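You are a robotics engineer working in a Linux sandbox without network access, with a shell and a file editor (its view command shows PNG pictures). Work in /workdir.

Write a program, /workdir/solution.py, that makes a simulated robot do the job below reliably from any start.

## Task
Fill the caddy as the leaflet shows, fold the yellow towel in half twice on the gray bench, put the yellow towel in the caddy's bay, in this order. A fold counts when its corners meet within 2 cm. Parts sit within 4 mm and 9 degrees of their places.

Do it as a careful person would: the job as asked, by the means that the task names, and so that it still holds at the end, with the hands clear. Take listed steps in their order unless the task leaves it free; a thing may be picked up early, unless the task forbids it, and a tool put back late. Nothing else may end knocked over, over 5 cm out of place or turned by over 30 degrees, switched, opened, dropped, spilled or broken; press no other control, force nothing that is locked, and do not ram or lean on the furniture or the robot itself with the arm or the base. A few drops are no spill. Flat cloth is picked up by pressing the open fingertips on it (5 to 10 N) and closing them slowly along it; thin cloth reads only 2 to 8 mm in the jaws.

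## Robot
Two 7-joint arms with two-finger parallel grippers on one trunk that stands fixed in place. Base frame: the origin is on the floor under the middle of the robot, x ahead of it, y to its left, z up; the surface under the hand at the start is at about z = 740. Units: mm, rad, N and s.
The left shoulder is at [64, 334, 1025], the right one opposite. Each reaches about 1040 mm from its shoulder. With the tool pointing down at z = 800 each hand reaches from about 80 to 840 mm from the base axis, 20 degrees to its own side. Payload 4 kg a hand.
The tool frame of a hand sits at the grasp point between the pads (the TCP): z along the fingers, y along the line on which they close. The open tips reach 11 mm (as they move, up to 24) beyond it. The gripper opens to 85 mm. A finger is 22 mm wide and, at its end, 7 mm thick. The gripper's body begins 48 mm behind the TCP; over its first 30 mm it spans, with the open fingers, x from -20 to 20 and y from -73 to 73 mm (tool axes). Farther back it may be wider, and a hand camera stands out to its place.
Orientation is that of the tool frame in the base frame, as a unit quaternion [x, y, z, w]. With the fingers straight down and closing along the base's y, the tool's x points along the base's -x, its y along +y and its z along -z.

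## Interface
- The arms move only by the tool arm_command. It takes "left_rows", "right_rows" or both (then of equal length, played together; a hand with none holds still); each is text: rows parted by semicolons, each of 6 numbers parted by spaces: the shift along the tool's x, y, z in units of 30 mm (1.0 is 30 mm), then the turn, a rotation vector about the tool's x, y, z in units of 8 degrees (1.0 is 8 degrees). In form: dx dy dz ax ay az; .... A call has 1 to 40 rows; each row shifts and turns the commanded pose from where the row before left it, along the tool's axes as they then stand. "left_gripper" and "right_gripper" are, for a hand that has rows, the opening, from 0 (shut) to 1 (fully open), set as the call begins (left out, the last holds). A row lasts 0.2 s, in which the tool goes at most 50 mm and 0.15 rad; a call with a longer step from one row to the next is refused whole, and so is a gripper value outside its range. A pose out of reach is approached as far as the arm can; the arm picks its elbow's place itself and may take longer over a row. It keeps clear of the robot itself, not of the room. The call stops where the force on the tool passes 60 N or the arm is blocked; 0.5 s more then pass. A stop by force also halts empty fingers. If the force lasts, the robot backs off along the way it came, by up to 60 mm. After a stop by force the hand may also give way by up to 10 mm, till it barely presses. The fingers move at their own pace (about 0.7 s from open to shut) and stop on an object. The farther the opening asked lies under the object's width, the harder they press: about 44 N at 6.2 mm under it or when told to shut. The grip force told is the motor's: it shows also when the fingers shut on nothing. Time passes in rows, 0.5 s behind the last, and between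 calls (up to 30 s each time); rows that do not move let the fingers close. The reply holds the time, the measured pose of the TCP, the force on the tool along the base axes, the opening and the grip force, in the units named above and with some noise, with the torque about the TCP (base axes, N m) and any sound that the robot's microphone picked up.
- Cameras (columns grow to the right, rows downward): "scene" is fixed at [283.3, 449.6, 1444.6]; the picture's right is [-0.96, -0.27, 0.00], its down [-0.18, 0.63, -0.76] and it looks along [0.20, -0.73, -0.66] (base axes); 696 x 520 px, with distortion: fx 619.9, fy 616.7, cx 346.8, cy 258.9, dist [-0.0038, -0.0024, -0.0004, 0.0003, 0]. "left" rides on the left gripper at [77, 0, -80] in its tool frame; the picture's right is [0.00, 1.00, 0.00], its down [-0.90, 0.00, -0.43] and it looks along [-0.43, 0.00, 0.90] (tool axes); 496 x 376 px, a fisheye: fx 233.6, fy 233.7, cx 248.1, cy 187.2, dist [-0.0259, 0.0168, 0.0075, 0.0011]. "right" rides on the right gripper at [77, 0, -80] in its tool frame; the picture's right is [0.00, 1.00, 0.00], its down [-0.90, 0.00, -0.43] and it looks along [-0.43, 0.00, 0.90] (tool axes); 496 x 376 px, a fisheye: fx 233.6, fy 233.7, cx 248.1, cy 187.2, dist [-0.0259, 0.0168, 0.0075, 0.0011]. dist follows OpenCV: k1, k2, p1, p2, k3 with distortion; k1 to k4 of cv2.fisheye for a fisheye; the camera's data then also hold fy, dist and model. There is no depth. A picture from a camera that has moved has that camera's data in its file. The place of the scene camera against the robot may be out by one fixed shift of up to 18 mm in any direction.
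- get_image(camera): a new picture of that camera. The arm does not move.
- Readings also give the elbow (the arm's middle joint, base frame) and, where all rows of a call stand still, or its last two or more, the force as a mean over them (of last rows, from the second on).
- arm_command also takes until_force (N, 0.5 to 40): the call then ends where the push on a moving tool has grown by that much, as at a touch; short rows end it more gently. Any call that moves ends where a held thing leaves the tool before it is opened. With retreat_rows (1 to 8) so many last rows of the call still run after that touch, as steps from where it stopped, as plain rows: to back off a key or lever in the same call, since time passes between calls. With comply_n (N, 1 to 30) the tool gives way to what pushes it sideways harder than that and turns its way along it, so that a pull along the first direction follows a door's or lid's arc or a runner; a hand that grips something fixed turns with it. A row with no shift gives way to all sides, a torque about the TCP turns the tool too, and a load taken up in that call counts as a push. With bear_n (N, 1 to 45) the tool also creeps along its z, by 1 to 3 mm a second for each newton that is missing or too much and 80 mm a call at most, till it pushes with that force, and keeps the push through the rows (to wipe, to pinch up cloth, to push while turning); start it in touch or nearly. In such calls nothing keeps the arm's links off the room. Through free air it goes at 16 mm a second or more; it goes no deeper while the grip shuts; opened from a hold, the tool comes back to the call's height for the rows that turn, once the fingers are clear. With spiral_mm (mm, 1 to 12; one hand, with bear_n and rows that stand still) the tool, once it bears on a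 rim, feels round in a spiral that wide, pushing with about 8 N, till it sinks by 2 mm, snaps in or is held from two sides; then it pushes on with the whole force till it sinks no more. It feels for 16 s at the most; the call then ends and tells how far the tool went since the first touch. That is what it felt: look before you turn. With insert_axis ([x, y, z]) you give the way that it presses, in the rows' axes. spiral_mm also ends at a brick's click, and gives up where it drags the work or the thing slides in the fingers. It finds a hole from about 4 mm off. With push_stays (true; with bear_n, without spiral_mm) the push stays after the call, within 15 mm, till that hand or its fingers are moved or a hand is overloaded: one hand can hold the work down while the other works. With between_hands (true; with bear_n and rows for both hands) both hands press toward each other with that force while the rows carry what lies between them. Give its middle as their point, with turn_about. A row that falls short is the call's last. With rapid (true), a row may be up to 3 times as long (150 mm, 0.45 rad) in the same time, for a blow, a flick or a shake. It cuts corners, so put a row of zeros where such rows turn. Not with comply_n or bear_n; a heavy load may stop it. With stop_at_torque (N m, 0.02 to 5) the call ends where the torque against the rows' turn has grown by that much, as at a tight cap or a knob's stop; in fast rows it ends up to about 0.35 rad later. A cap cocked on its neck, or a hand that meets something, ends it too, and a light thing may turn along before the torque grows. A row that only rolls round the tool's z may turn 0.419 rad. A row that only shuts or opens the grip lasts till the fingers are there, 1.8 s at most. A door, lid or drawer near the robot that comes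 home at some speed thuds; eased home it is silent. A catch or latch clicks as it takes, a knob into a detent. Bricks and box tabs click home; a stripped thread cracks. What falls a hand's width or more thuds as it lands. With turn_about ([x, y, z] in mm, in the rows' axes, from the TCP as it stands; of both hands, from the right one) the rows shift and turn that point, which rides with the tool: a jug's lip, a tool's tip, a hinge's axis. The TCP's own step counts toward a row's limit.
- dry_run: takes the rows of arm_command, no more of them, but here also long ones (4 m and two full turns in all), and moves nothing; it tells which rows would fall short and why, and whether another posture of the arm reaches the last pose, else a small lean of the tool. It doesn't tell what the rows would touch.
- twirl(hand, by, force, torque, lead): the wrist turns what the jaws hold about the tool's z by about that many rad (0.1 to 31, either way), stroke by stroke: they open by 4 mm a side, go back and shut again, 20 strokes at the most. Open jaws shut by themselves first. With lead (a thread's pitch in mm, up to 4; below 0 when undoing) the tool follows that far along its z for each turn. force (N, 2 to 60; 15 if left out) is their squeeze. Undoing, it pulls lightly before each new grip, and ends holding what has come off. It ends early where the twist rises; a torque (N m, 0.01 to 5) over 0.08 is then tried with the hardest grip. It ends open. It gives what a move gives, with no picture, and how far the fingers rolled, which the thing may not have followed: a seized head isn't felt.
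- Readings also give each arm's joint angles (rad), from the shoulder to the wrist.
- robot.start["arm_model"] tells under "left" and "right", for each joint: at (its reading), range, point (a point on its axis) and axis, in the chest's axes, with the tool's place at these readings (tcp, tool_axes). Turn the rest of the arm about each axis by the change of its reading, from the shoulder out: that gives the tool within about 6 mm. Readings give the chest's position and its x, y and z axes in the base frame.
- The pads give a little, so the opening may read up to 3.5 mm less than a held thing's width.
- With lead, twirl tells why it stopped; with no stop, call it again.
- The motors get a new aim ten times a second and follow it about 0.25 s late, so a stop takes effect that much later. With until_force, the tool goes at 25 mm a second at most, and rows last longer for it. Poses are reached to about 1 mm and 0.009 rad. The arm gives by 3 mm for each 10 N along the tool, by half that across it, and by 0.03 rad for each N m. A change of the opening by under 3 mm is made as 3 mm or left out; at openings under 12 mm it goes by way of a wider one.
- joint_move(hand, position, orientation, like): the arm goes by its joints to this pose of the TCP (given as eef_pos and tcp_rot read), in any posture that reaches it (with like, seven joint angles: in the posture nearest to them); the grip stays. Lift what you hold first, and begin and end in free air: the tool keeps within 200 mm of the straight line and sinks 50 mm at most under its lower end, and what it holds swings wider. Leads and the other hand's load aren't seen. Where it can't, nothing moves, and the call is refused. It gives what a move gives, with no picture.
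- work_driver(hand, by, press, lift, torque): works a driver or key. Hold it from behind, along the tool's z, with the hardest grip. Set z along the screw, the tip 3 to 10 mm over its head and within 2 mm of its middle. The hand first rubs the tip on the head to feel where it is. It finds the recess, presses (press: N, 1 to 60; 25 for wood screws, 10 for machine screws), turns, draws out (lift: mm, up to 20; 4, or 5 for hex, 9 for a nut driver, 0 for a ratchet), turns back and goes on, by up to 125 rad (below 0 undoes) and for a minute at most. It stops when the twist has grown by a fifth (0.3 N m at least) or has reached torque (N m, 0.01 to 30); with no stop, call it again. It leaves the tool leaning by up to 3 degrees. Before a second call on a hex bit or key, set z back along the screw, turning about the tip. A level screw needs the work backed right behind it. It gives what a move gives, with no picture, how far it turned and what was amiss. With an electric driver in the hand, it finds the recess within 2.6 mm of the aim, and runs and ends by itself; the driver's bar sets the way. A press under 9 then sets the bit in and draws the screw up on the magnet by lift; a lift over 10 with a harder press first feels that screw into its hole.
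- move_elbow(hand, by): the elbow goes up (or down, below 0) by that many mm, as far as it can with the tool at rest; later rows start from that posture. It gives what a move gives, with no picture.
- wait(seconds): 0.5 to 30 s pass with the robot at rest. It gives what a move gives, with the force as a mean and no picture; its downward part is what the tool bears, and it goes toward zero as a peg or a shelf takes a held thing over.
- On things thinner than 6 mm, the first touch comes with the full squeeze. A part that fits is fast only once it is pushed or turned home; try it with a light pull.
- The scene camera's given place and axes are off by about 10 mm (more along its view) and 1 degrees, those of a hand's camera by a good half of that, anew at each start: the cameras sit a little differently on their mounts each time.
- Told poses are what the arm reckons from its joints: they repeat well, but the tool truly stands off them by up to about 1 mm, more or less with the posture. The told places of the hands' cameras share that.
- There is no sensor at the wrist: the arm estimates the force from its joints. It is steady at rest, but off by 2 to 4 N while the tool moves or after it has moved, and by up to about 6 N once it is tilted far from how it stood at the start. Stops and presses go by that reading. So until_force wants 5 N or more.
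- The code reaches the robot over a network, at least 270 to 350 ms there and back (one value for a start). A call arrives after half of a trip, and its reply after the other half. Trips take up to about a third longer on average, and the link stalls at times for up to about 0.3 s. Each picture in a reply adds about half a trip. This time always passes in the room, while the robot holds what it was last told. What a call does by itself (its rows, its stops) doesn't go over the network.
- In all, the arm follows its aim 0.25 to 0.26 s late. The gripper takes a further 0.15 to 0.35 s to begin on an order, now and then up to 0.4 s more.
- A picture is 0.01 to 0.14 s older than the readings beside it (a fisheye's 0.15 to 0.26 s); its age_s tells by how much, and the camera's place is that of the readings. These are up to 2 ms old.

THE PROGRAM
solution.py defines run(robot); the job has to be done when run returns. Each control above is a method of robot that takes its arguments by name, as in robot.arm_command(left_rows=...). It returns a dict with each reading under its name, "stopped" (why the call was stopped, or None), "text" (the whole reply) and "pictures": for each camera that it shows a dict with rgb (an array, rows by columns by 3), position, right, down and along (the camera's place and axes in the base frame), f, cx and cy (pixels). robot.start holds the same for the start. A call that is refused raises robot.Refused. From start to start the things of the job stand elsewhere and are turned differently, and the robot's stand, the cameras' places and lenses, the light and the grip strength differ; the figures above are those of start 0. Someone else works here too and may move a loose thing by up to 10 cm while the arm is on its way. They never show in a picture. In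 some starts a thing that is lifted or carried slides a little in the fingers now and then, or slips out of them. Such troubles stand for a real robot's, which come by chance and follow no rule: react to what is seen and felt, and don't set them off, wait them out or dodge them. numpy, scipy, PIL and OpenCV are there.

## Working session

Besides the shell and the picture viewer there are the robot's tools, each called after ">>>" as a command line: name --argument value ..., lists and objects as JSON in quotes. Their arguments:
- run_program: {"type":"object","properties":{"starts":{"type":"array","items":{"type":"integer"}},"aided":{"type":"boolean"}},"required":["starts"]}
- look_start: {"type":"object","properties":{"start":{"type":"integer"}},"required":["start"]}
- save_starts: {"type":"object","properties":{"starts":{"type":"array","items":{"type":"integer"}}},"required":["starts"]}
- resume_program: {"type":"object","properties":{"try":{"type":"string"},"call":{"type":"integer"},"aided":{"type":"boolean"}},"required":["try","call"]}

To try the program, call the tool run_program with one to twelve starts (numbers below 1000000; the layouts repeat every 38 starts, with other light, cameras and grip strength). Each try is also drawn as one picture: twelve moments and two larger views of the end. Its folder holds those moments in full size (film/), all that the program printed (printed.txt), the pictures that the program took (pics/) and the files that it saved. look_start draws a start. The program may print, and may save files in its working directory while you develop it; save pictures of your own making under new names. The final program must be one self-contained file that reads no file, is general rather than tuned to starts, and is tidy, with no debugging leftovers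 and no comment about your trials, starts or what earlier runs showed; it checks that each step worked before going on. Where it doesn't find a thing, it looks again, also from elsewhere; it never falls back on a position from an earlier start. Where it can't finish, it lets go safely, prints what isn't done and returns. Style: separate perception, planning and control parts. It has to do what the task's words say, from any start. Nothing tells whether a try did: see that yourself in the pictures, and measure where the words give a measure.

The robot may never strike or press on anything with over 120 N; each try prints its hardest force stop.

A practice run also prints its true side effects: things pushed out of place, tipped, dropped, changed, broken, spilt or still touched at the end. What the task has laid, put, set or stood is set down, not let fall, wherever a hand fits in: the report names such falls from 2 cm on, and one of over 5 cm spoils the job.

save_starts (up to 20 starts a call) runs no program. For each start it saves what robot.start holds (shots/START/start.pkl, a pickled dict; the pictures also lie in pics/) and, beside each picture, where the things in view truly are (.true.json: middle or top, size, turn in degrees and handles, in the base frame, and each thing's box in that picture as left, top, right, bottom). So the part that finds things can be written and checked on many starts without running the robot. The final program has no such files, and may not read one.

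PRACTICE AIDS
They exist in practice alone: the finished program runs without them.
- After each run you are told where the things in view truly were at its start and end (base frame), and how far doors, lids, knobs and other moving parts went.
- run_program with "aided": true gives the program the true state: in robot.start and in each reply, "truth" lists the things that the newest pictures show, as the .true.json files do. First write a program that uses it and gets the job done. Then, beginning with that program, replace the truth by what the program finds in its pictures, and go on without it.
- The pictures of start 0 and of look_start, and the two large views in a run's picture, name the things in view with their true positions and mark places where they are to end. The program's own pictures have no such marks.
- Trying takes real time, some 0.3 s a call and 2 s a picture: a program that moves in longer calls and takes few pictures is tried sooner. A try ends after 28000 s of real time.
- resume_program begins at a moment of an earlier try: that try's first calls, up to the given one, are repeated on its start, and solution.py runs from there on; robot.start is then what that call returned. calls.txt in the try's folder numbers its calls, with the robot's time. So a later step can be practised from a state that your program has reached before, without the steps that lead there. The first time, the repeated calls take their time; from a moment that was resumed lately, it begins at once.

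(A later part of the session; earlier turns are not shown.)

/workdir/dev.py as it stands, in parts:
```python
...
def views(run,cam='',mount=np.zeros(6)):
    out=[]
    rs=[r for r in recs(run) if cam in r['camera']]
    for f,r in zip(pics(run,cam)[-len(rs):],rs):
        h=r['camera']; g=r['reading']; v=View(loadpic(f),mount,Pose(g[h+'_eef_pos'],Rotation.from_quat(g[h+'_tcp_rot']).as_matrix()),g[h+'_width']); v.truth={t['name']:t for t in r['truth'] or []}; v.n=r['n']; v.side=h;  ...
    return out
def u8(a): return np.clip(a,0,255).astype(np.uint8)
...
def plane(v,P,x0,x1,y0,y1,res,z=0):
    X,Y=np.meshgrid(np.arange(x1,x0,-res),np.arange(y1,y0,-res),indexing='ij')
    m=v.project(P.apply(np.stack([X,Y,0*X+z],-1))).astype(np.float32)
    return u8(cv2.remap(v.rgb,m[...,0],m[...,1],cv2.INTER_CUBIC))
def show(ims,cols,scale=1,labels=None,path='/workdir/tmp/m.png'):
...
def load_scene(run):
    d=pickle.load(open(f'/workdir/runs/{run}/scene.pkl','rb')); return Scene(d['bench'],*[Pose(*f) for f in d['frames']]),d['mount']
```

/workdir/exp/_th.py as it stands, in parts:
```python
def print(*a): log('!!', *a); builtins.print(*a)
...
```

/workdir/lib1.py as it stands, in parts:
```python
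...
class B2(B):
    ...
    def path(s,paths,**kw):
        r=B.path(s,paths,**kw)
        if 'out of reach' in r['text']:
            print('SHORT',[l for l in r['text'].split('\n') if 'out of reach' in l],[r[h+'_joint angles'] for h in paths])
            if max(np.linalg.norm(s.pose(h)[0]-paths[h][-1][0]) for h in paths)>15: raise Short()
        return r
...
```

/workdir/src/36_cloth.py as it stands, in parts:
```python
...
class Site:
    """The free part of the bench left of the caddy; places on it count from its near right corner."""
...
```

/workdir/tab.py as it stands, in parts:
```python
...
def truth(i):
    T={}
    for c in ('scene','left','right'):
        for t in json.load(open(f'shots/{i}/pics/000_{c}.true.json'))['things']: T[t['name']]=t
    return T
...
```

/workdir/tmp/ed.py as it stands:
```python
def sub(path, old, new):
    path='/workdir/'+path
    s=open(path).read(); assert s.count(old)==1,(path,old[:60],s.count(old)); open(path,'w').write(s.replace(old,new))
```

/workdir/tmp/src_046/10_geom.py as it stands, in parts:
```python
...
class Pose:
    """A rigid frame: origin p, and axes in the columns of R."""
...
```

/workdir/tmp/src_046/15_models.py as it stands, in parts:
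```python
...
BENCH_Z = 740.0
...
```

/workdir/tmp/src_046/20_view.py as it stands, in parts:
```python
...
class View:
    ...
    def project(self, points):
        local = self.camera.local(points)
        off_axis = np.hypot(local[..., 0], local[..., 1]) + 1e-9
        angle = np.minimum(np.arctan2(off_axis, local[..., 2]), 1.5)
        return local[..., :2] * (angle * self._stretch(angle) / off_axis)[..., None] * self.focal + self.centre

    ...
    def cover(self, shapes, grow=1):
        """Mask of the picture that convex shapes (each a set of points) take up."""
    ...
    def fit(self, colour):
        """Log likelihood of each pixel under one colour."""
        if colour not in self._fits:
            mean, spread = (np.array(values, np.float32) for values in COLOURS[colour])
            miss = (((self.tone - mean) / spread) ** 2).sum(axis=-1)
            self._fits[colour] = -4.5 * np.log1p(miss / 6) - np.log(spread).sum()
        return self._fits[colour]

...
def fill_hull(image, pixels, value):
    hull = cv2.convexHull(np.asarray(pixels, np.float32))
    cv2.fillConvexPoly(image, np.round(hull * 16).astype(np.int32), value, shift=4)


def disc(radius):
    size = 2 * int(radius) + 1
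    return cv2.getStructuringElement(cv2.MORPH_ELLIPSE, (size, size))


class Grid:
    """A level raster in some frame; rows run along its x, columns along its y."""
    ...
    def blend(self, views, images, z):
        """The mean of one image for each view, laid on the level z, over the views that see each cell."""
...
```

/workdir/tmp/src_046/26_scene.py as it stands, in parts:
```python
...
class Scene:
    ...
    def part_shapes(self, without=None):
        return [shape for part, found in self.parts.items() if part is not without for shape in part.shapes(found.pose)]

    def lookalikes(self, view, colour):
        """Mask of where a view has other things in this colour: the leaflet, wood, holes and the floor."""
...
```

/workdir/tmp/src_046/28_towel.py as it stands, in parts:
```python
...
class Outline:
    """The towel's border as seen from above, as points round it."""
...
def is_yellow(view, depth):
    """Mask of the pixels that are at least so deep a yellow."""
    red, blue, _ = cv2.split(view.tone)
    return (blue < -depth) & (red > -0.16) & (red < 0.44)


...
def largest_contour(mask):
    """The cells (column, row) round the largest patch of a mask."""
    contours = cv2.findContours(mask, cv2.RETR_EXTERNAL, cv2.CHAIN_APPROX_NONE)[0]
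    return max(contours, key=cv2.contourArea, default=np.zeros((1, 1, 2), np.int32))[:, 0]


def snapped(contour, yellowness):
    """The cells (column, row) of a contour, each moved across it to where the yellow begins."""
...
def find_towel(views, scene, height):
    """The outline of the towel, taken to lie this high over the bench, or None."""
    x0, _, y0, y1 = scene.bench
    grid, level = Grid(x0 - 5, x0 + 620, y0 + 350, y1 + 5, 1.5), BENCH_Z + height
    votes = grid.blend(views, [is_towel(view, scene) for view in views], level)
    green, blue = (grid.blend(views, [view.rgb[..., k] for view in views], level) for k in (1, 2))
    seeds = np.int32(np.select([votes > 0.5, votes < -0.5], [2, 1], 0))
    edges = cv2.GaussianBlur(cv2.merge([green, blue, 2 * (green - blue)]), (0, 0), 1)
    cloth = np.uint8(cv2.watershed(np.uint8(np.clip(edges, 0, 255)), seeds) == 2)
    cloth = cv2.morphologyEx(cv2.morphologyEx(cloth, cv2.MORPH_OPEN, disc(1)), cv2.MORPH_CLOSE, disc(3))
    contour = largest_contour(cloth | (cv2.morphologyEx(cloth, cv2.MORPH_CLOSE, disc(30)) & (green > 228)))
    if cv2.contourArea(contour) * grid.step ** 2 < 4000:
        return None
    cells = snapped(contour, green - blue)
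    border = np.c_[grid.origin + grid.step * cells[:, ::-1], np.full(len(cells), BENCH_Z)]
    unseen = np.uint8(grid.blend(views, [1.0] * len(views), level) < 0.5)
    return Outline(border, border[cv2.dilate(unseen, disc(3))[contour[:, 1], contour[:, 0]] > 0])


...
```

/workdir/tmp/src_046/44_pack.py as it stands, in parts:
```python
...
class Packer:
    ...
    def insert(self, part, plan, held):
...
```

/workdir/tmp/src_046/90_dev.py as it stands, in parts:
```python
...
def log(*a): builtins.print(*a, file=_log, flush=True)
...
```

```bash
cd /workdir && cat tmp/ol.py; cat dev.py; python3 tmp/ol.py 3 047_start29:99,145,165 047_start3:92,118,68
```

```text
import sys; sys.path.insert(0,'/workdir')
from dev import *
# ol.py cols run:n,n ... : outlines on rectified views
ims=[];L=[]
for a in sys.argv[2:]:
    run,ns=a.split(':'); sc,m=load_scene(run); S=Site(sc)
    for v in views(run,'right',m):
        if v.n in eval(ns+','):
            im=plane(v,Pose(S.corner),-30,450,-70,440,1.5,3).copy()
            o=find_towel([v],sc,3)
            q=o.border-S.corner; pts=np.c_[(440-q[:,1])/1.5,(450-q[:,0])/1.5]
            cv2.polylines(im,[np.int32(pts*16)],True,(0,0,255),1,cv2.LINE_AA,4)
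            for k,c in enumerate(v.truth.get('yellow towel',{}).get('own_corners',[])):
                q=v.on_level(v.project(np.array(c,float)),743)-S.corner; cv2.putText(im,str(k),(int((440-q[1])/1.5)-3,int((450-q[0])/1.5)+3),0,0.4,(255,0,0),1)
            p=o.panel(10)
            ims.append(im); L.append(f'{run[4:]} {v.n} a{o.area/np.prod(TOWEL):.2f} m{misfit(p,0):.1f} {[round(h.flaw) for h in hems(p)]}')
show(ims,int(sys.argv[1]),min(1.5,1400/340/int(sys.argv[1])),L)
import glob,pickle,json,sys,os
_src=''.join(open(f).read() for f in sorted(glob.glob('/workdir/src/[0-8]*.py')))
exec(compile(_src,'src','exec'))
np.set_printoptions(precision=1,suppress=True,linewidth=170)
def loadpic(path):
    d=json.load(open(path[:-4]+'.json')); d['rgb']=cv2.imread(path)[:,:,::-1].copy(); return d
def pics(run,cam=''):
    fs=sorted(glob.glob(f'/workdir/runs/{run}/pics/*{cam}.png'),key=lambda x:int(x.split('/')[-1].split('_')[0]))
    return [f for f in fs if not f.split('/')[-1].startswith('000')]
def views(run,cam='',mount=np.zeros(6)):
    out=[]
    rs=[r for r in recs(run) if cam in r['camera']]
    for f,r in zip(pics(run,cam)[-len(rs):],rs):
        h=r['camera']; g=r['reading']; v=View(loadpic(f),mount,Pose(g[h+'_eef_pos'],Rotation.from_quat(g[h+'_tcp_rot']).as_matrix()),g[h+'_width']); v.truth={t['name']:t for t in r['truth'] or []}; v.n=r['n']; v.side=h; out.append(v)
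    return out
def u8(a): return np.clip(a,0,255).astype(np.uint8)
def recs(run): return pickle.load(open(f'/workdir/runs/{run}/rec.pkl','rb'))
def truth0(i):
    T={}
    for c in ('scene','left','right'):
        for t in json.load(open(f'/workdir/shots/{i%38}/pics/000_{c}.true.json'))['things']: T[t['name']]=t
    return T
def plane(v,P,x0,x1,y0,y1,res,z=0):
    X,Y=np.meshgrid(np.arange(x1,x0,-res),np.arange(y1,y0,-res),indexing='ij')
    m=v.project(P.apply(np.stack([X,Y,0*X+z],-1))).astype(np.float32)
    return u8(cv2.remap(v.rgb,m[...,0],m[...,1],cv2.INTER_CUBIC))
def show(ims,cols,scale=1,labels=None,path='/workdir/tmp/m.png'):
    h=max(i.shape[0] for i in ims); w=max(i.shape[1] for i in ims); rows=-(-len(ims)//cols)
    M=np.zeros((rows*h,cols*w,3),np.uint8)
    for k,i in enumerate(ims):
        i=u8(i)
        if i.ndim==2: i=np.dstack([i]*3)
        M[k//cols*h:k//cols*h+i.shape[0],k%cols*w:k%cols*w+i.shape[1]]=i[:,:,::-1]
    M=cv2.resize(M,None,fx=scale,fy=scale,interpolation=cv2.INTER_AREA if scale<1 else cv2.INTER_CUBIC)
    for k,l in enumerate(labels or []): cv2.putText(M,str(l),(int(k%cols*w*scale)+3,int(k//cols*h*scale)+13),0,0.45,(0,255,255),1)
    cv2.imwrite(path,M)
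def caddy_true(i):
    t=truth0(i)['green caddy']; return Pose([*t['centre'][:2],740],rot_z(t['yaw']+90))
def true_pose(part,t):
    R=rot_z(t['yaw']+90)
    return Pose(np.array(t['centre'])-R@part.middle*[1,1,0]-[0,0,t['centre'][2]-t['foot_top_z'][0]],R)
def draw(v,part,pose,im,k=1,o=(0,0),col=(0,255,0)):
    for vert,c in part.pieces:
        h=cv2.convexHull(((v.project(pose.apply(vert))-o+0.5)*k-0.5).astype(np.float32)); cv2.polylines(im,[np.round(h*16).astype(np.int32)],True,col,1,cv2.LINE_AA,4)
def crop(v,part,pose,half=40,k=3,more=()):
    c=np.round(v.project(pose.apply(part.middle))).astype(int)-half
    im=cv2.warpAffine(u8(v.rgb),np.float32([[k,0,(0.5-c[0])*k-0.5],[0,k,(0.5-c[1])*k-0.5]]),(2*half*k,2*half*k),flags=cv2.INTER_CUBIC)
    draw(v,part,pose,im,k,c)
    for p in more: draw(v,part,p,im,k,c,(255,0,255))
    return im
PART={p.name:p for p in KIT}
def scene_of(st):
    M=pickle.load(open('/workdir/tmp/mounts.pkl','rb')); m,cp,cR=M[st]; C=Pose(cp,cR); vs=views(f'011_start{st}','right',m)[:4]
    be=find_bench(vs); L=find_leaflet(vs,C) or Pose([be[0]+570,be[2]+690,740])
    return Scene(be,C,find_board(vs,C),L),vs
import re
def mount_of(run):
    for l in open(f'/workdir/runs/{run}/log.txt'):
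        if l.startswith('> mount'): return np.array(eval(l[8:]))
def events(run,pat):
    out=[];last=None
    for l in open(f'/workdir/runs/{run}/log.txt'):
        m=re.match(r'#(\d+) img',l)
        if m: last=int(m.group(1))
        if re.search(pat,l): out.append((last,l.strip()))
    return out
def bench_true(i):
    T=truth0(i)
    if 'gray bench' not in T:
        return (345.,1125.,-860.,520.)
    b=T['gray bench']['top']; return (b[0]-390,b[0]+390,b[1]-690,b[1]+690)
def drawo(v,o,h=3):
    im=u8(v.rgb).copy()
    if o: cv2.polylines(im,[np.round(v.project(o.border+h*UP)*16).astype(np.int32)],True,(255,0,255),1,cv2.LINE_AA,4)
    return im
def load_scene(run):
    d=pickle.load(open(f'/workdir/runs/{run}/scene.pkl','rb')); return Scene(d['bench'],*[Pose(*f) for f in d['frames']]),d['mount']
```

View /workdir/tmp/m.png

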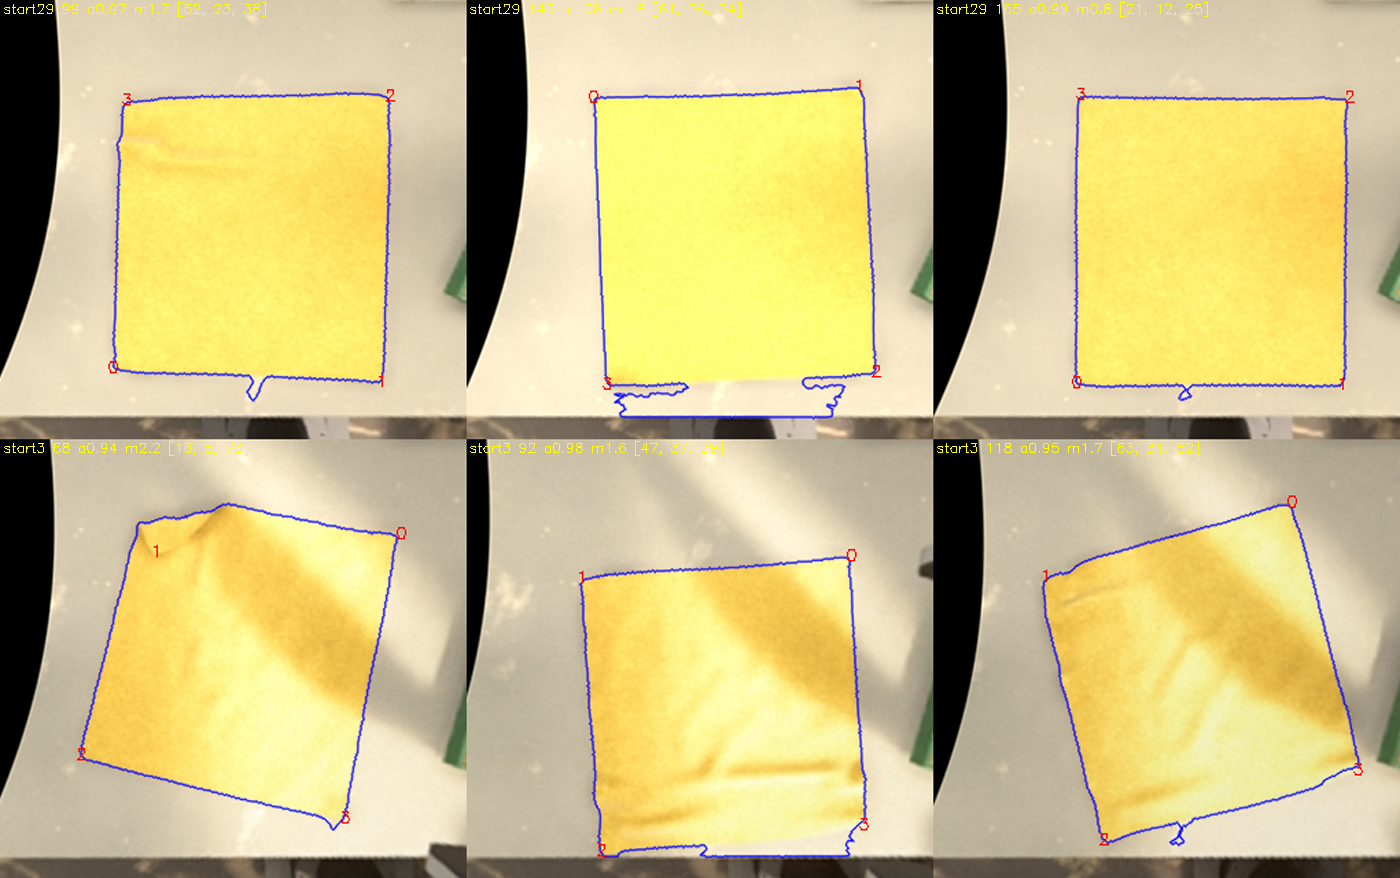

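```bash
cd /workdir && cat src/20_view.py | sed -n 1,179p; cat > tmp/gl.py <<'E'
import sys; sys.path.insert(0,'/workdir')
from dev import *
out=[]
for d in sorted(glob.glob('runs/0[34]*')):
    run=d[5:]
    if not os.path.exists(d+'/scene.pkl') or not os.path.exists(d+'/rec.pkl'): continue
    sc,m=load_scene(run)
    for v in views(run,'right',m):
        t=v.truth.get('yellow towel')
        if not t or t['top_z']>800 or v.tool.R[2,2]>-0.7: continue
        C=np.array(t['corners'],float); mask=np.zeros(v.rgb.shape[:2],np.uint8)
        cv2.fillConvexPoly(mask,cv2.convexHull(np.int32(v.project(C))),1); mask=cv2.erode(mask,disc(3))>0
        if mask.sum()<500: continue
        b=v.rgb[...,2][mask]; g=v.rgb[...,1][mask]
        out.append((float(((g>240)&(g-b<45)).mean()),run,v.n,t['lies_open']))
out.sort(reverse=True); print(len(out)); print(*out[:30],sep='\n')
pickle.dump(out,open('tmp/towel_views.pkl','wb'))
E
python3 tmp/gl.py
```

```text
# ============================================================================
# Perception: pictures
# ============================================================================

# Mean and spread of log(red / green), log(blue / green) and log(brightness), against the bench's.
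COLOURS = {
    "bench": ((0.0, 0.0, -0.06), (0.03, 0.035, 0.17)),
    "wood": ((0.18, -0.28, 0.0), (0.05, 0.06, 0.28)),
    "shaded wood": ((0.28, -0.45, -0.7), (0.08, 0.08, 0.3)),
    "green": ((-0.36, -0.19, -0.35), (0.09, 0.07, 0.4)),
    "yellow": ((0.16, -0.68, -0.15), (0.08, 0.17, 0.35)),
    "red": ((0.93, -0.16, -0.55), (0.17, 0.08, 0.32)),
    "orange": ((0.54, -0.33, -0.37), (0.09, 0.07, 0.27)),
    "blue": ((-0.3, 0.42, -0.33), (0.13, 0.1, 0.33)),
    "bamboo": ((0.17, -0.35, -0.15), (0.065, 0.07, 0.35)),
    "brown": ((0.26, -0.17, -0.8), (0.065, 0.09, 0.33)),
    "black": ((0.07, -0.04, -0.95), (0.055, 0.075, 0.36)),
    "white": ((0.02, -0.01, 0.15), (0.04, 0.045, 0.2)),
}
BACKDROP = ("bench", "wood", "green", "yellow")
WOODS = ("wood", "shaded wood")
DARKS = ("black", "brown", "shaded wood")  # these tint one another
DISTINCT = ("bench", "green", "yellow", "red", "orange", "blue", "brown", "black")


class View:
    """A picture of a hand's fisheye camera, with the camera's place corrected by `mount`."""

    def __init__(self, picture, mount, tool, opening):
        self.rgb = np.asarray(picture["rgb"], np.float32)
        self.focal = vec(picture["f"], picture["fy"])
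        self.centre = vec(picture["cx"], picture["cy"])
        self.dist = np.array(picture["dist"], float)
        axes = np.array([picture["right"], picture["down"], picture["along"]], float).T
        self.told = Pose(picture["position"], Rotation.from_matrix(axes).as_matrix())
        self.tool, self.opening = tool, opening
        self._fits, self._tone, self._slopes = {}, None, None
        self.set_mount(mount)

    def set_mount(self, mount):
        self.camera = self.told @ Pose(mount[:3], rot_vector(np.radians(mount[3:])))
        self._margin = 3 if mount.any() else 41
        self._clear = self._ground = None

    def _stretch(self, angle):
        square, k = angle * angle, self.dist
        return 1 + square * (k[0] + square * (k[1] + square * (k[2] + square * k[3])))

    def project(self, points):
        local = self.camera.local(points)
        off_axis = np.hypot(local[..., 0], local[..., 1]) + 1e-9
        angle = np.minimum(np.arctan2(off_axis, local[..., 2]), 1.5)
        return local[..., :2] * (angle * self._stretch(angle) / off_axis)[..., None] * self.focal + self.centre

    def rays(self, pixels):
        flat = (np.asarray(pixels, float) - self.centre) / self.focal
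        radius = angle = np.linalg.norm(flat, axis=-1, keepdims=True) + 1e-9
        for _ in range(6):
            angle = radius / self._stretch(angle)
        return np.concatenate([flat * np.sin(angle) / radius, np.cos(angle)], axis=-1) @ self.camera.R.T

    def on_level(self, pixels, z):
        rays = self.rays(pixels)
        return self.camera.p + rays * (z - self.camera.p[2]) / np.minimum(rays[..., 2:], -0.05)

    def cover(self, shapes, grow=1):
        """Mask of the picture that convex shapes (each a set of points) take up."""
        mask = np.zeros(self.rgb.shape[:2], np.uint8)
        for points in shapes:
            if len(points) == 8 and np.ptp(points, axis=0).max() > 100:
                points = np.linspace(points[:, None], points[None], 7).reshape(-1, 3)
            fill_hull(mask, self.project(points), 1)
        return cv2.dilate(mask, np.ones((grow, grow), np.uint8)) > 0

    @property
    def clear(self):
        """1 where the picture shows the room, 0 on the hand and outside the lens."""
        if self._clear is None:
            rows, columns = np.indices(self.rgb.shape[:2])
            lens = np.hypot(columns - self.centre[0], rows - self.centre[1]) < 1.04 * self.focal[0]
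            hand = self.cover([self.tool.apply(box_corners(*box)) for box in hand_boxes(self.opening)[:9]],
                              self._margin)
            self._clear = (lens & ~hand).astype(np.float32)
        return self._clear

    @property
    def ground(self):
        """For each pixel, where its ray meets the bench's level."""
        if self._ground is None:
            self._ground = self.on_level(np.dstack(np.indices(self.rgb.shape[:2])[::-1]), BENCH_Z)
        return self._ground

    @property
    def tone(self):
        """The picture in the terms of COLOURS."""
        if self._tone is None:
            red, green, blue = cv2.split(cv2.GaussianBlur(self.rgb, (0, 0), 0.7) + 6)
            light = (red + green + blue) / 3
            tone = np.log(cv2.merge([red / green, blue / green, light]))
            gray = (self.clear > 0) & (light > 80) & (np.maximum(red, green) < 255)
            usual = vec(0.07, -0.13, np.log(170))
            for spread in (0.2, 0.08, 0.05):
                gray &= np.abs(tone[..., :2] - usual[:2]).max(axis=-1) < spread
                if gray.sum() > 200:
                    usual = np.median(tone[gray], axis=0)
            self._tone = tone - usual.astype(np.float32)
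        return self._tone

    @property
    def slopes(self):
        """The picture's gradients along its columns and rows."""
        if self._slopes is None:
            self._slopes = np.gradient(cv2.GaussianBlur(self.rgb, (0, 0), 0.9), axis=(1, 0))
        return self._slopes

    def fit(self, colour):
        """Log likelihood of each pixel under one colour."""
        if colour not in self._fits:
            mean, spread = (np.array(values, np.float32) for values in COLOURS[colour])
            miss = (((self.tone - mean) / spread) ** 2).sum(axis=-1)
            self._fits[colour] = -4.5 * np.log1p(miss / 6) - np.log(spread).sum()
        return self._fits[colour]

    def evidence(self, colour, rivals):
        """From -1 to 1 for each pixel: does it show this colour rather than a rival? 0 where unseen."""
        best = np.max([self.fit(rival) - 1.5 * ({colour, rival} <= set(DARKS)) for rival in rivals if rival != colour],
                      axis=0)
        return np.tanh((self.fit(colour) - np.maximum(best, -1.0)) / 3) * self.clear

    def sample(self, image, points):
        return sample(image, self.project(points))


def sample(image, pixels):
    """Values of an image at pixels (n, m, 2); 0 outside of it."""
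    return cv2.remap(image, np.asarray(pixels, np.float32), None, cv2.INTER_LINEAR)


def fill_hull(image, pixels, value):
    hull = cv2.convexHull(np.asarray(pixels, np.float32))
    cv2.fillConvexPoly(image, np.round(hull * 16).astype(np.int32), value, shift=4)


def disc(radius):
    size = 2 * int(radius) + 1
    return cv2.getStructuringElement(cv2.MORPH_ELLIPSE, (size, size))


class Grid:
    """A level raster in some frame; rows run along its x, columns along its y."""

    def __init__(self, x0, x1, y0, y1, step, frame=None):
        self.step, self.origin = step, vec(x0, y0)
        self.frame = frame or Pose(np.zeros(3))
        self.x, self.y = np.meshgrid(np.arange(x0, x1, step), np.arange(y0, y1, step), indexing="ij")

    def points(self, z):
        return self.frame.apply(np.dstack([self.x, self.y, np.full(self.x.shape, z - self.frame.p[2])]))

    def place(self, row, column, z=BENCH_Z):
        return at_height(self.frame.apply(np.r_[self.origin + self.step * vec(row, column), 0]), z)

    def inside(self, x0, x1, y0, y1):
        return (self.x >= x0) & (self.x <= x1) & (self.y >= y0) & (self.y <= y1)

    def blend(self, views, images, z):
        """The mean of one image for each view, laid on the level z, over the views that see each cell."""
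        points, total, weight = self.points(z), 0.0, 1e-3
        for view, image in zip(views, images):
            pixels = view.project(points)
            steep = np.clip(unit(view.camera.p - points)[..., 2], 0, 1) ** 3
            total = total + steep * sample(np.float32(image * view.clear), pixels)
            weight = weight + steep * sample(view.clear, pixels)
        return (total / weight).astype(np.float32)

    def evidence(self, views, colour, z):
        return self.blend(views, [view.evidence(colour, BACKDROP) for view in views], z)


462
(0.4769736842105263, '036_start13', 27, 0.34)
(0.3450789793438639, '045_start3', 117, 0.36)
(0.3282252316464718, '036_start13', 23, 0.34)
(0.2775540095203222, '045_start3', 175, 0.36)
(0.27124951037994516, '045_start3', 169, 0.36)
(0.2656983240223464, '045_start3', 40, 0.36)
(0.2429514097180564, '045_start13', 27, 0.28)
(0.22512038523274477, '045_start13', 25, 0.28)
(0.21432731508444963, '045_start3', 143, 0.36)
(0.20249221183800623, '045_start3', 81, 0.36)
(0.17631834357813006, '045_start3', 29, 0.36)
(0.15265017667844524, '036_start13', 25, 0.34)
(0.14639397201291712, '046_start13', 33, 0.28)
(0.14593698175787728, '045_start3', 75, 0.36)
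(0.13696782893469467, '045_start3', 161, 0.36)
(0.1343119266055046, '045_start3', 46, 0.36)
(0.13283208020050125, '045_start3', 58, 0.36)
(0.11334120425029516, '045_start13', 467, 0.65)
(0.11292667325696343, '045_start13', 315, 0.64)
(0.11030741410488246, '045_start13', 171, 0.28)
(0.10056013179571664, '047_start13', 202, 0.27)
(0.0944218914448955, '045_start13', 268, 0.34)
(0.09331919406150584, '045_start13', 63, 0.28)
(0.09247459962114689, '045_start13', 177, 0.28)
(0.09219435969938239, '045_start13', 301, 0.61)
(0.09097127222982217, '045_start3', 25, 0.36)
(0.08186469584991472, '045_start13', 29, 0.28)
(0.07651453250846271, '045_start13', 420, 0.62)
(0.07395786642761093, '045_start13', 46, 0.28)
(0.06876114851257265, '045_start13', 608, 0.65)
```

```bash
cd /workdir && cat > tmp/gl2.py <<'E'
import sys; sys.path.insert(0,'/workdir')
from dev import *
ims=[];L=[]
for a in sys.argv[1:]:
    run,ns=a.split(':'); sc,m=load_scene(run); S=Site(sc)
    for v in views(run,'right',m):
        if v.n in eval(ns+','):
            c=np.array(v.truth['yellow towel']['centre'],float); c[2]=740
            im=plane(v,Pose(c),-220,220,-220,220,1.5,3).copy(); f=cv2.GaussianBlur(np.float32(im),(0,0),1)
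            ims+=[im,cv2.applyColorMap(u8((f[...,1]-f[...,2])*3),cv2.COLORMAP_TURBO)[:,:,::-1],cv2.applyColorMap(u8((f[...,2]-128)*2),cv2.COLORMAP_TURBO)[:,:,::-1]]; L+=[f'{run[4:]} {v.n}','g-b 0..85','b 128..255']
show(ims,6,0.8,L)
E
python3 tmp/gl2.py 036_start13:27,31 045_start3:117 047_start13:202 047_start29:145,99 047_start3:92,118
```

```text
(no output)
```

View /workdir/tmp/m.png

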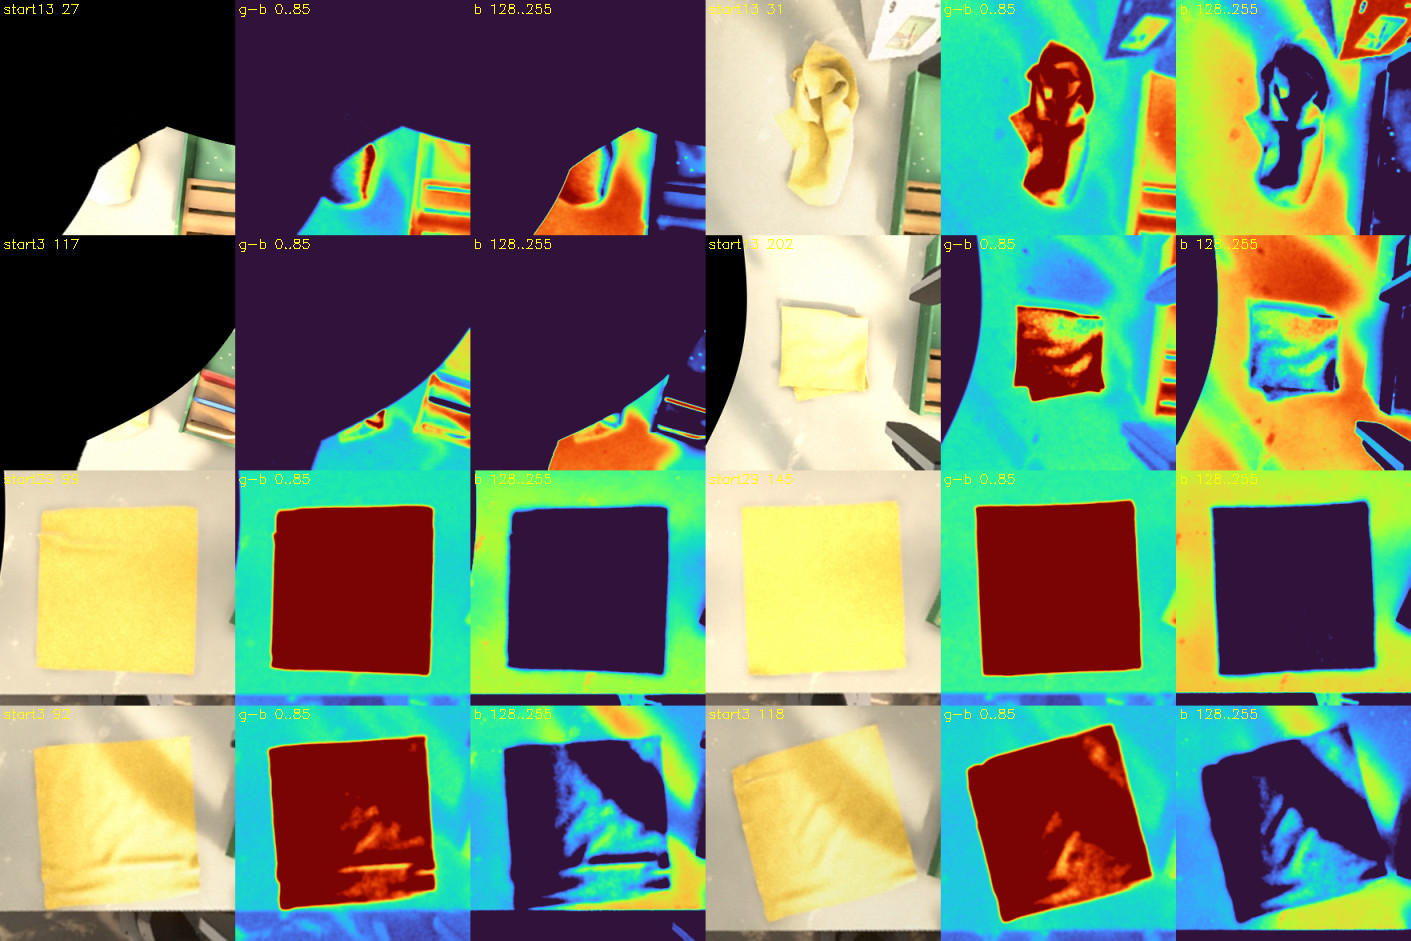

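```bash
cd /workdir && cp -r src tmp/src_047 && cat > tmp/cmp.py <<'E'
import sys; sys.path.insert(0,'/workdir')
from dev import *
old=find_towel
def is_towel2(view, scene):
    _, green, blue = cv2.split(cv2.GaussianBlur(view.rgb, (0, 0), 0.7))
    bench = (view.fit("bench") > 3) & (view.clear > 0)
    tint = green - blue - (np.median((green - blue)[bench]) if bench.any() else 25)
    pale = is_yellow(view, -0.03) & (tint > np.interp(green, (215, 216, 238, 250), (99, 19, 19, 8)))
    others = scene.lookalikes(view, "bamboo") | view.cover(scene.part_shapes(), 3)
    return (is_yellow(view, 0.22) | pale) & ~others
def new(views, scene, height):
    x0, _, y0, y1 = scene.bench
    grid, level = Grid(x0 - 5, x0 + 620, y0 + 350, y1 + 5, 1.5), BENCH_Z + height
    cloth = np.uint8(grid.blend(views, [is_towel2(view, scene) for view in views], level) > 0.5)
    green, blue = (grid.blend(views, [view.rgb[..., k] for view in views], level) for k in (1, 2))
    cloth = cv2.morphologyEx(cv2.morphologyEx(cloth, cv2.MORPH_OPEN, disc(1)), cv2.MORPH_CLOSE, disc(3))
    contour = largest_contour(cloth | (cv2.morphologyEx(cloth, cv2.MORPH_CLOSE, disc(30)) & (green > 240)))
    if cv2.contourArea(contour) * grid.step ** 2 < 4000:
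        return None
    cells = snapped(contour, green - blue)
    border = np.c_[grid.origin + grid.step * cells[:, ::-1], np.full(len(cells), BENCH_Z)]
    unseen = np.uint8(grid.blend(views, [1.0] * len(views), level) < 0.5)
    return Outline(border, border[cv2.dilate(unseen, disc(3))[contour[:, 1], contour[:, 0]] > 0])
res=[]
for d in sorted(glob.glob('runs/0[34]*')):
    run=d[5:]
    if not os.path.exists(d+'/scene.pkl') or not os.path.exists(d+'/rec.pkl'): continue
    ns={int(x) for x in re.findall(r'(?:look|panel)#(\d+)',open(d+'/log.txt').read())}
    sc,m=load_scene(run)
    for v in views(run,'right',m):
        if v.n not in ns or 'yellow towel' not in v.truth: continue
        a,b=old([v],sc,3),new([v],sc,3)
        if a is None or b is None: print(run,v.n,a,b); continue
        D=np.linalg.norm(a.border[:,None]-b.border[None],axis=2); h=max(D.min(0).max(),D.min(1).max())
        c=b.middle; im=plane(v,Pose(c),-230,230,-230,230,1.5,3).copy()
        for o,col in((a,(255,0,255)),(b,(0,0,255))):
            q=o.border-c; cv2.polylines(im,[np.int32(np.c_[230-q[:,1],230-q[:,0]]/1.5*16)],True,col,1,cv2.LINE_AA,4)
        res.append((h,f'{run} {v.n}',im))
res.sort(key=lambda r:-r[0]); print(len(res),[round(r[0]) for r in res[:40]])
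show([r[2] for r in res[:20]],5,0.9,[r[1] for r in res[:20]])
E
time python3 tmp/cmp.py
```

```text
036_start13 140 None None
036_start13 158 None None
036_start13 167 None None
036_start13 198 None None
047_start22 7 None None
290 [979, 890, 859, 857, 847, 823, 344, 190, 132, 117, 114, 110, 79, 79, 53, 44, 39, 33, 33, 31, 28, 26, 24, 21, 19, 19, 18, 18, 17, 15, 15, 15, 14, 12, 12, 12, 11, 11, 11, 10]
real	1m32.052s
user	1m34.261s
sys	0m1.507s
```

View /workdir/tmp/m.png

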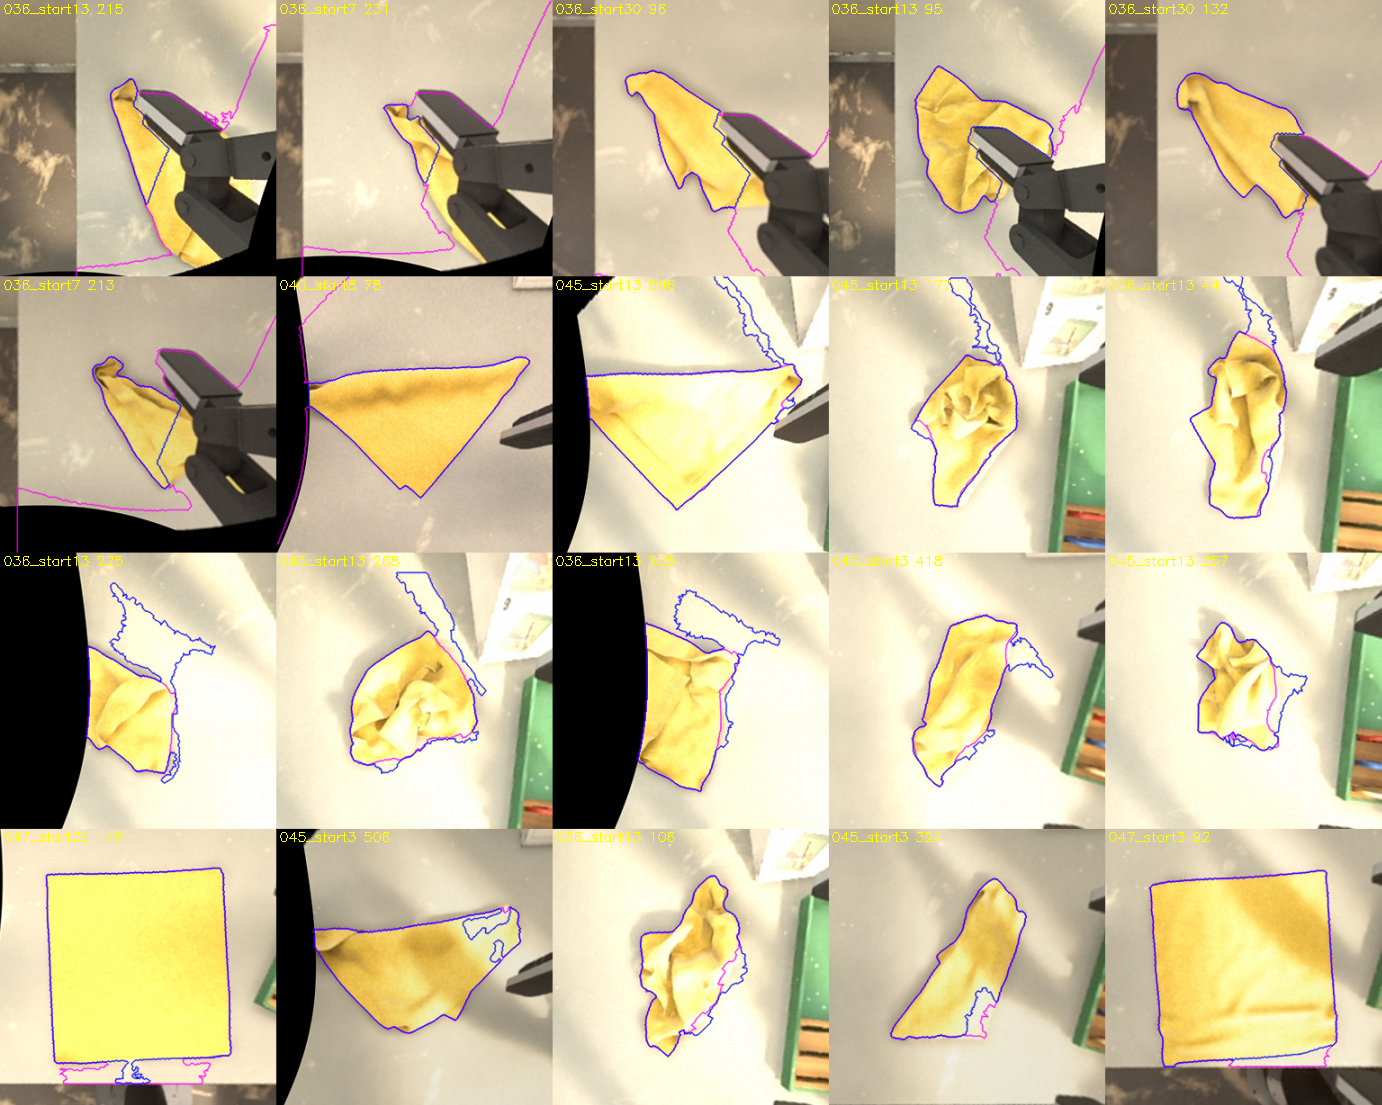

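```bash
cd /workdir && python3 - <<'E'
import sys; sys.path.insert(0,'tmp')
from ed import sub
p='tmp/cmp.py'
sub(p,"pale = is_yellow(view, -0.03) & (tint > np.interp(green, (215, 216, 238, 250), (99, 19, 19, 8)))","pale = is_yellow(view, 0) & (green > 215) & (tint > 19)")
sub(p,"""    contour = largest_contour(cloth | (cv2.morphologyEx(cloth, cv2.MORPH_CLOSE, disc(30)) & (green > 240)))""",
"""    cloth = cv2.fillPoly(np.zeros_like(cloth), [largest_contour(cloth)], 1)
    contour = largest_contour(cloth | (cv2.morphologyEx(cloth, cv2.MORPH_CLOSE, disc(30)) & (green > 228)))""")
sub(p,"glob.glob('runs/0[34]*')","glob.glob('runs/03[789]*')+glob.glob('runs/04*')+['runs/036_start13']")
sub(p,"        c=b.middle;","        if h>300: continue\n        c=b.middle;")
E
time python3 tmp/cmp.py
```

```text
036_start13 140 None None
036_start13 158 None None
036_start13 167 None None
036_start13 198 None None
047_start22 7 None None
201 [75, 67, 61, 33, 20, 18, 18, 18, 16, 15, 14, 12, 12, 11, 10, 10, 9, 9, 8, 8, 8, 8, 7, 7, 7, 7, 6, 5, 5, 5, 5, 5, 5, 4, 4, 4, 3, 3, 3, 3]
real	1m14.677s
user	1m16.330s
sys	0m1.283s
```

View /workdir/tmp/m.png

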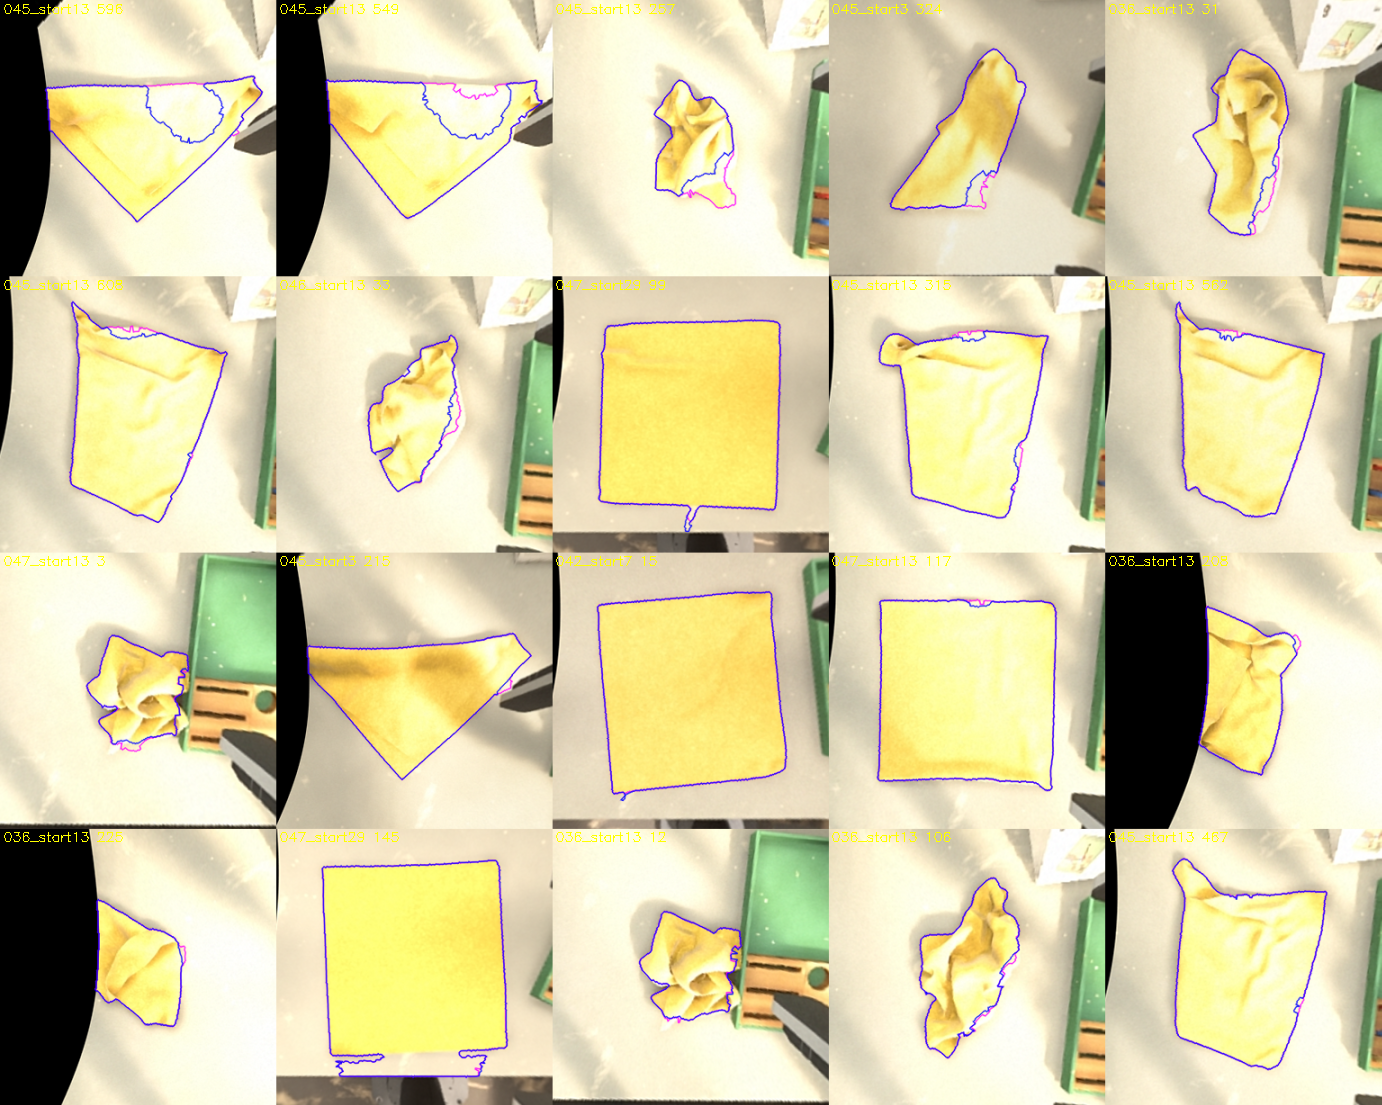

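```bash
cd /workdir && python3 - <<'E'
import sys; sys.path.insert(0,'tmp')
from ed import sub
p='src/28_towel.py'
sub(p,"""    seeds = np.int32(np.select([votes > 0.5, votes < -0.5], [2, 1], 0))
""","""    unseen = grid.blend(views, [1.0] * len(views), level) < 0.5
    seeds = np.int32(np.select([votes > 0.5, unseen | (votes < -0.5)], [2, 1], 0))
""")
sub(p,"""    contour = largest_contour(cloth | (cv2.morphologyEx(cloth, cv2.MORPH_CLOSE, disc(30)) & (green > 228)))
""","""    hull = np.zeros_like(cloth)
    fill_hull(hull, largest_contour(cloth), 1)
    contour = largest_contour(cloth | (hull & (green > 244)))
""")
sub(p,"""    unseen = np.uint8(grid.blend(views, [1.0] * len(views), level) < 0.5)
    return Outline(border, border[cv2.dilate(unseen, disc(3))[contour[:, 1], contour[:, 0]] > 0])""",
"""    return Outline(border, border[cv2.dilate(np.uint8(unseen), disc(3))[contour[:, 1], contour[:, 0]] > 0])""")
sub('tmp/cmp.py',"a,b=old([v],sc,3),new([v],sc,3)","b,a=old([v],sc,3),new([v],sc,3)")
sub('tmp/cmp.py',"        if h>300: continue\n","        OUT.append((run,v.n,b.border,b.cut,np.array(v.truth['yellow towel']['own_corners'],float),Site(sc).corner))\n")
sub('tmp/cmp.py',"res=[]","res=[];OUT=[]")
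sub('tmp/cmp.py',"res.sort","pickle.dump(OUT,open('tmp/outlines.pkl','wb')); res.sort")
E
time python3 tmp/cmp.py
```

```text
036_start13 140 None None
036_start13 158 None None
036_start13 167 None None
036_start13 198 None None
047_start22 7 None None
204 [79, 75, 46, 44, 42, 42, 32, 28, 27, 27, 26, 25, 25, 24, 23, 23, 21, 21, 20, 20, 19, 19, 17, 17, 16, 16, 16, 15, 15, 14, 14, 13, 13, 13, 12, 11, 11, 11, 11, 11]
real	1m8.110s
user	1m9.117s
sys	0m1.975s
```

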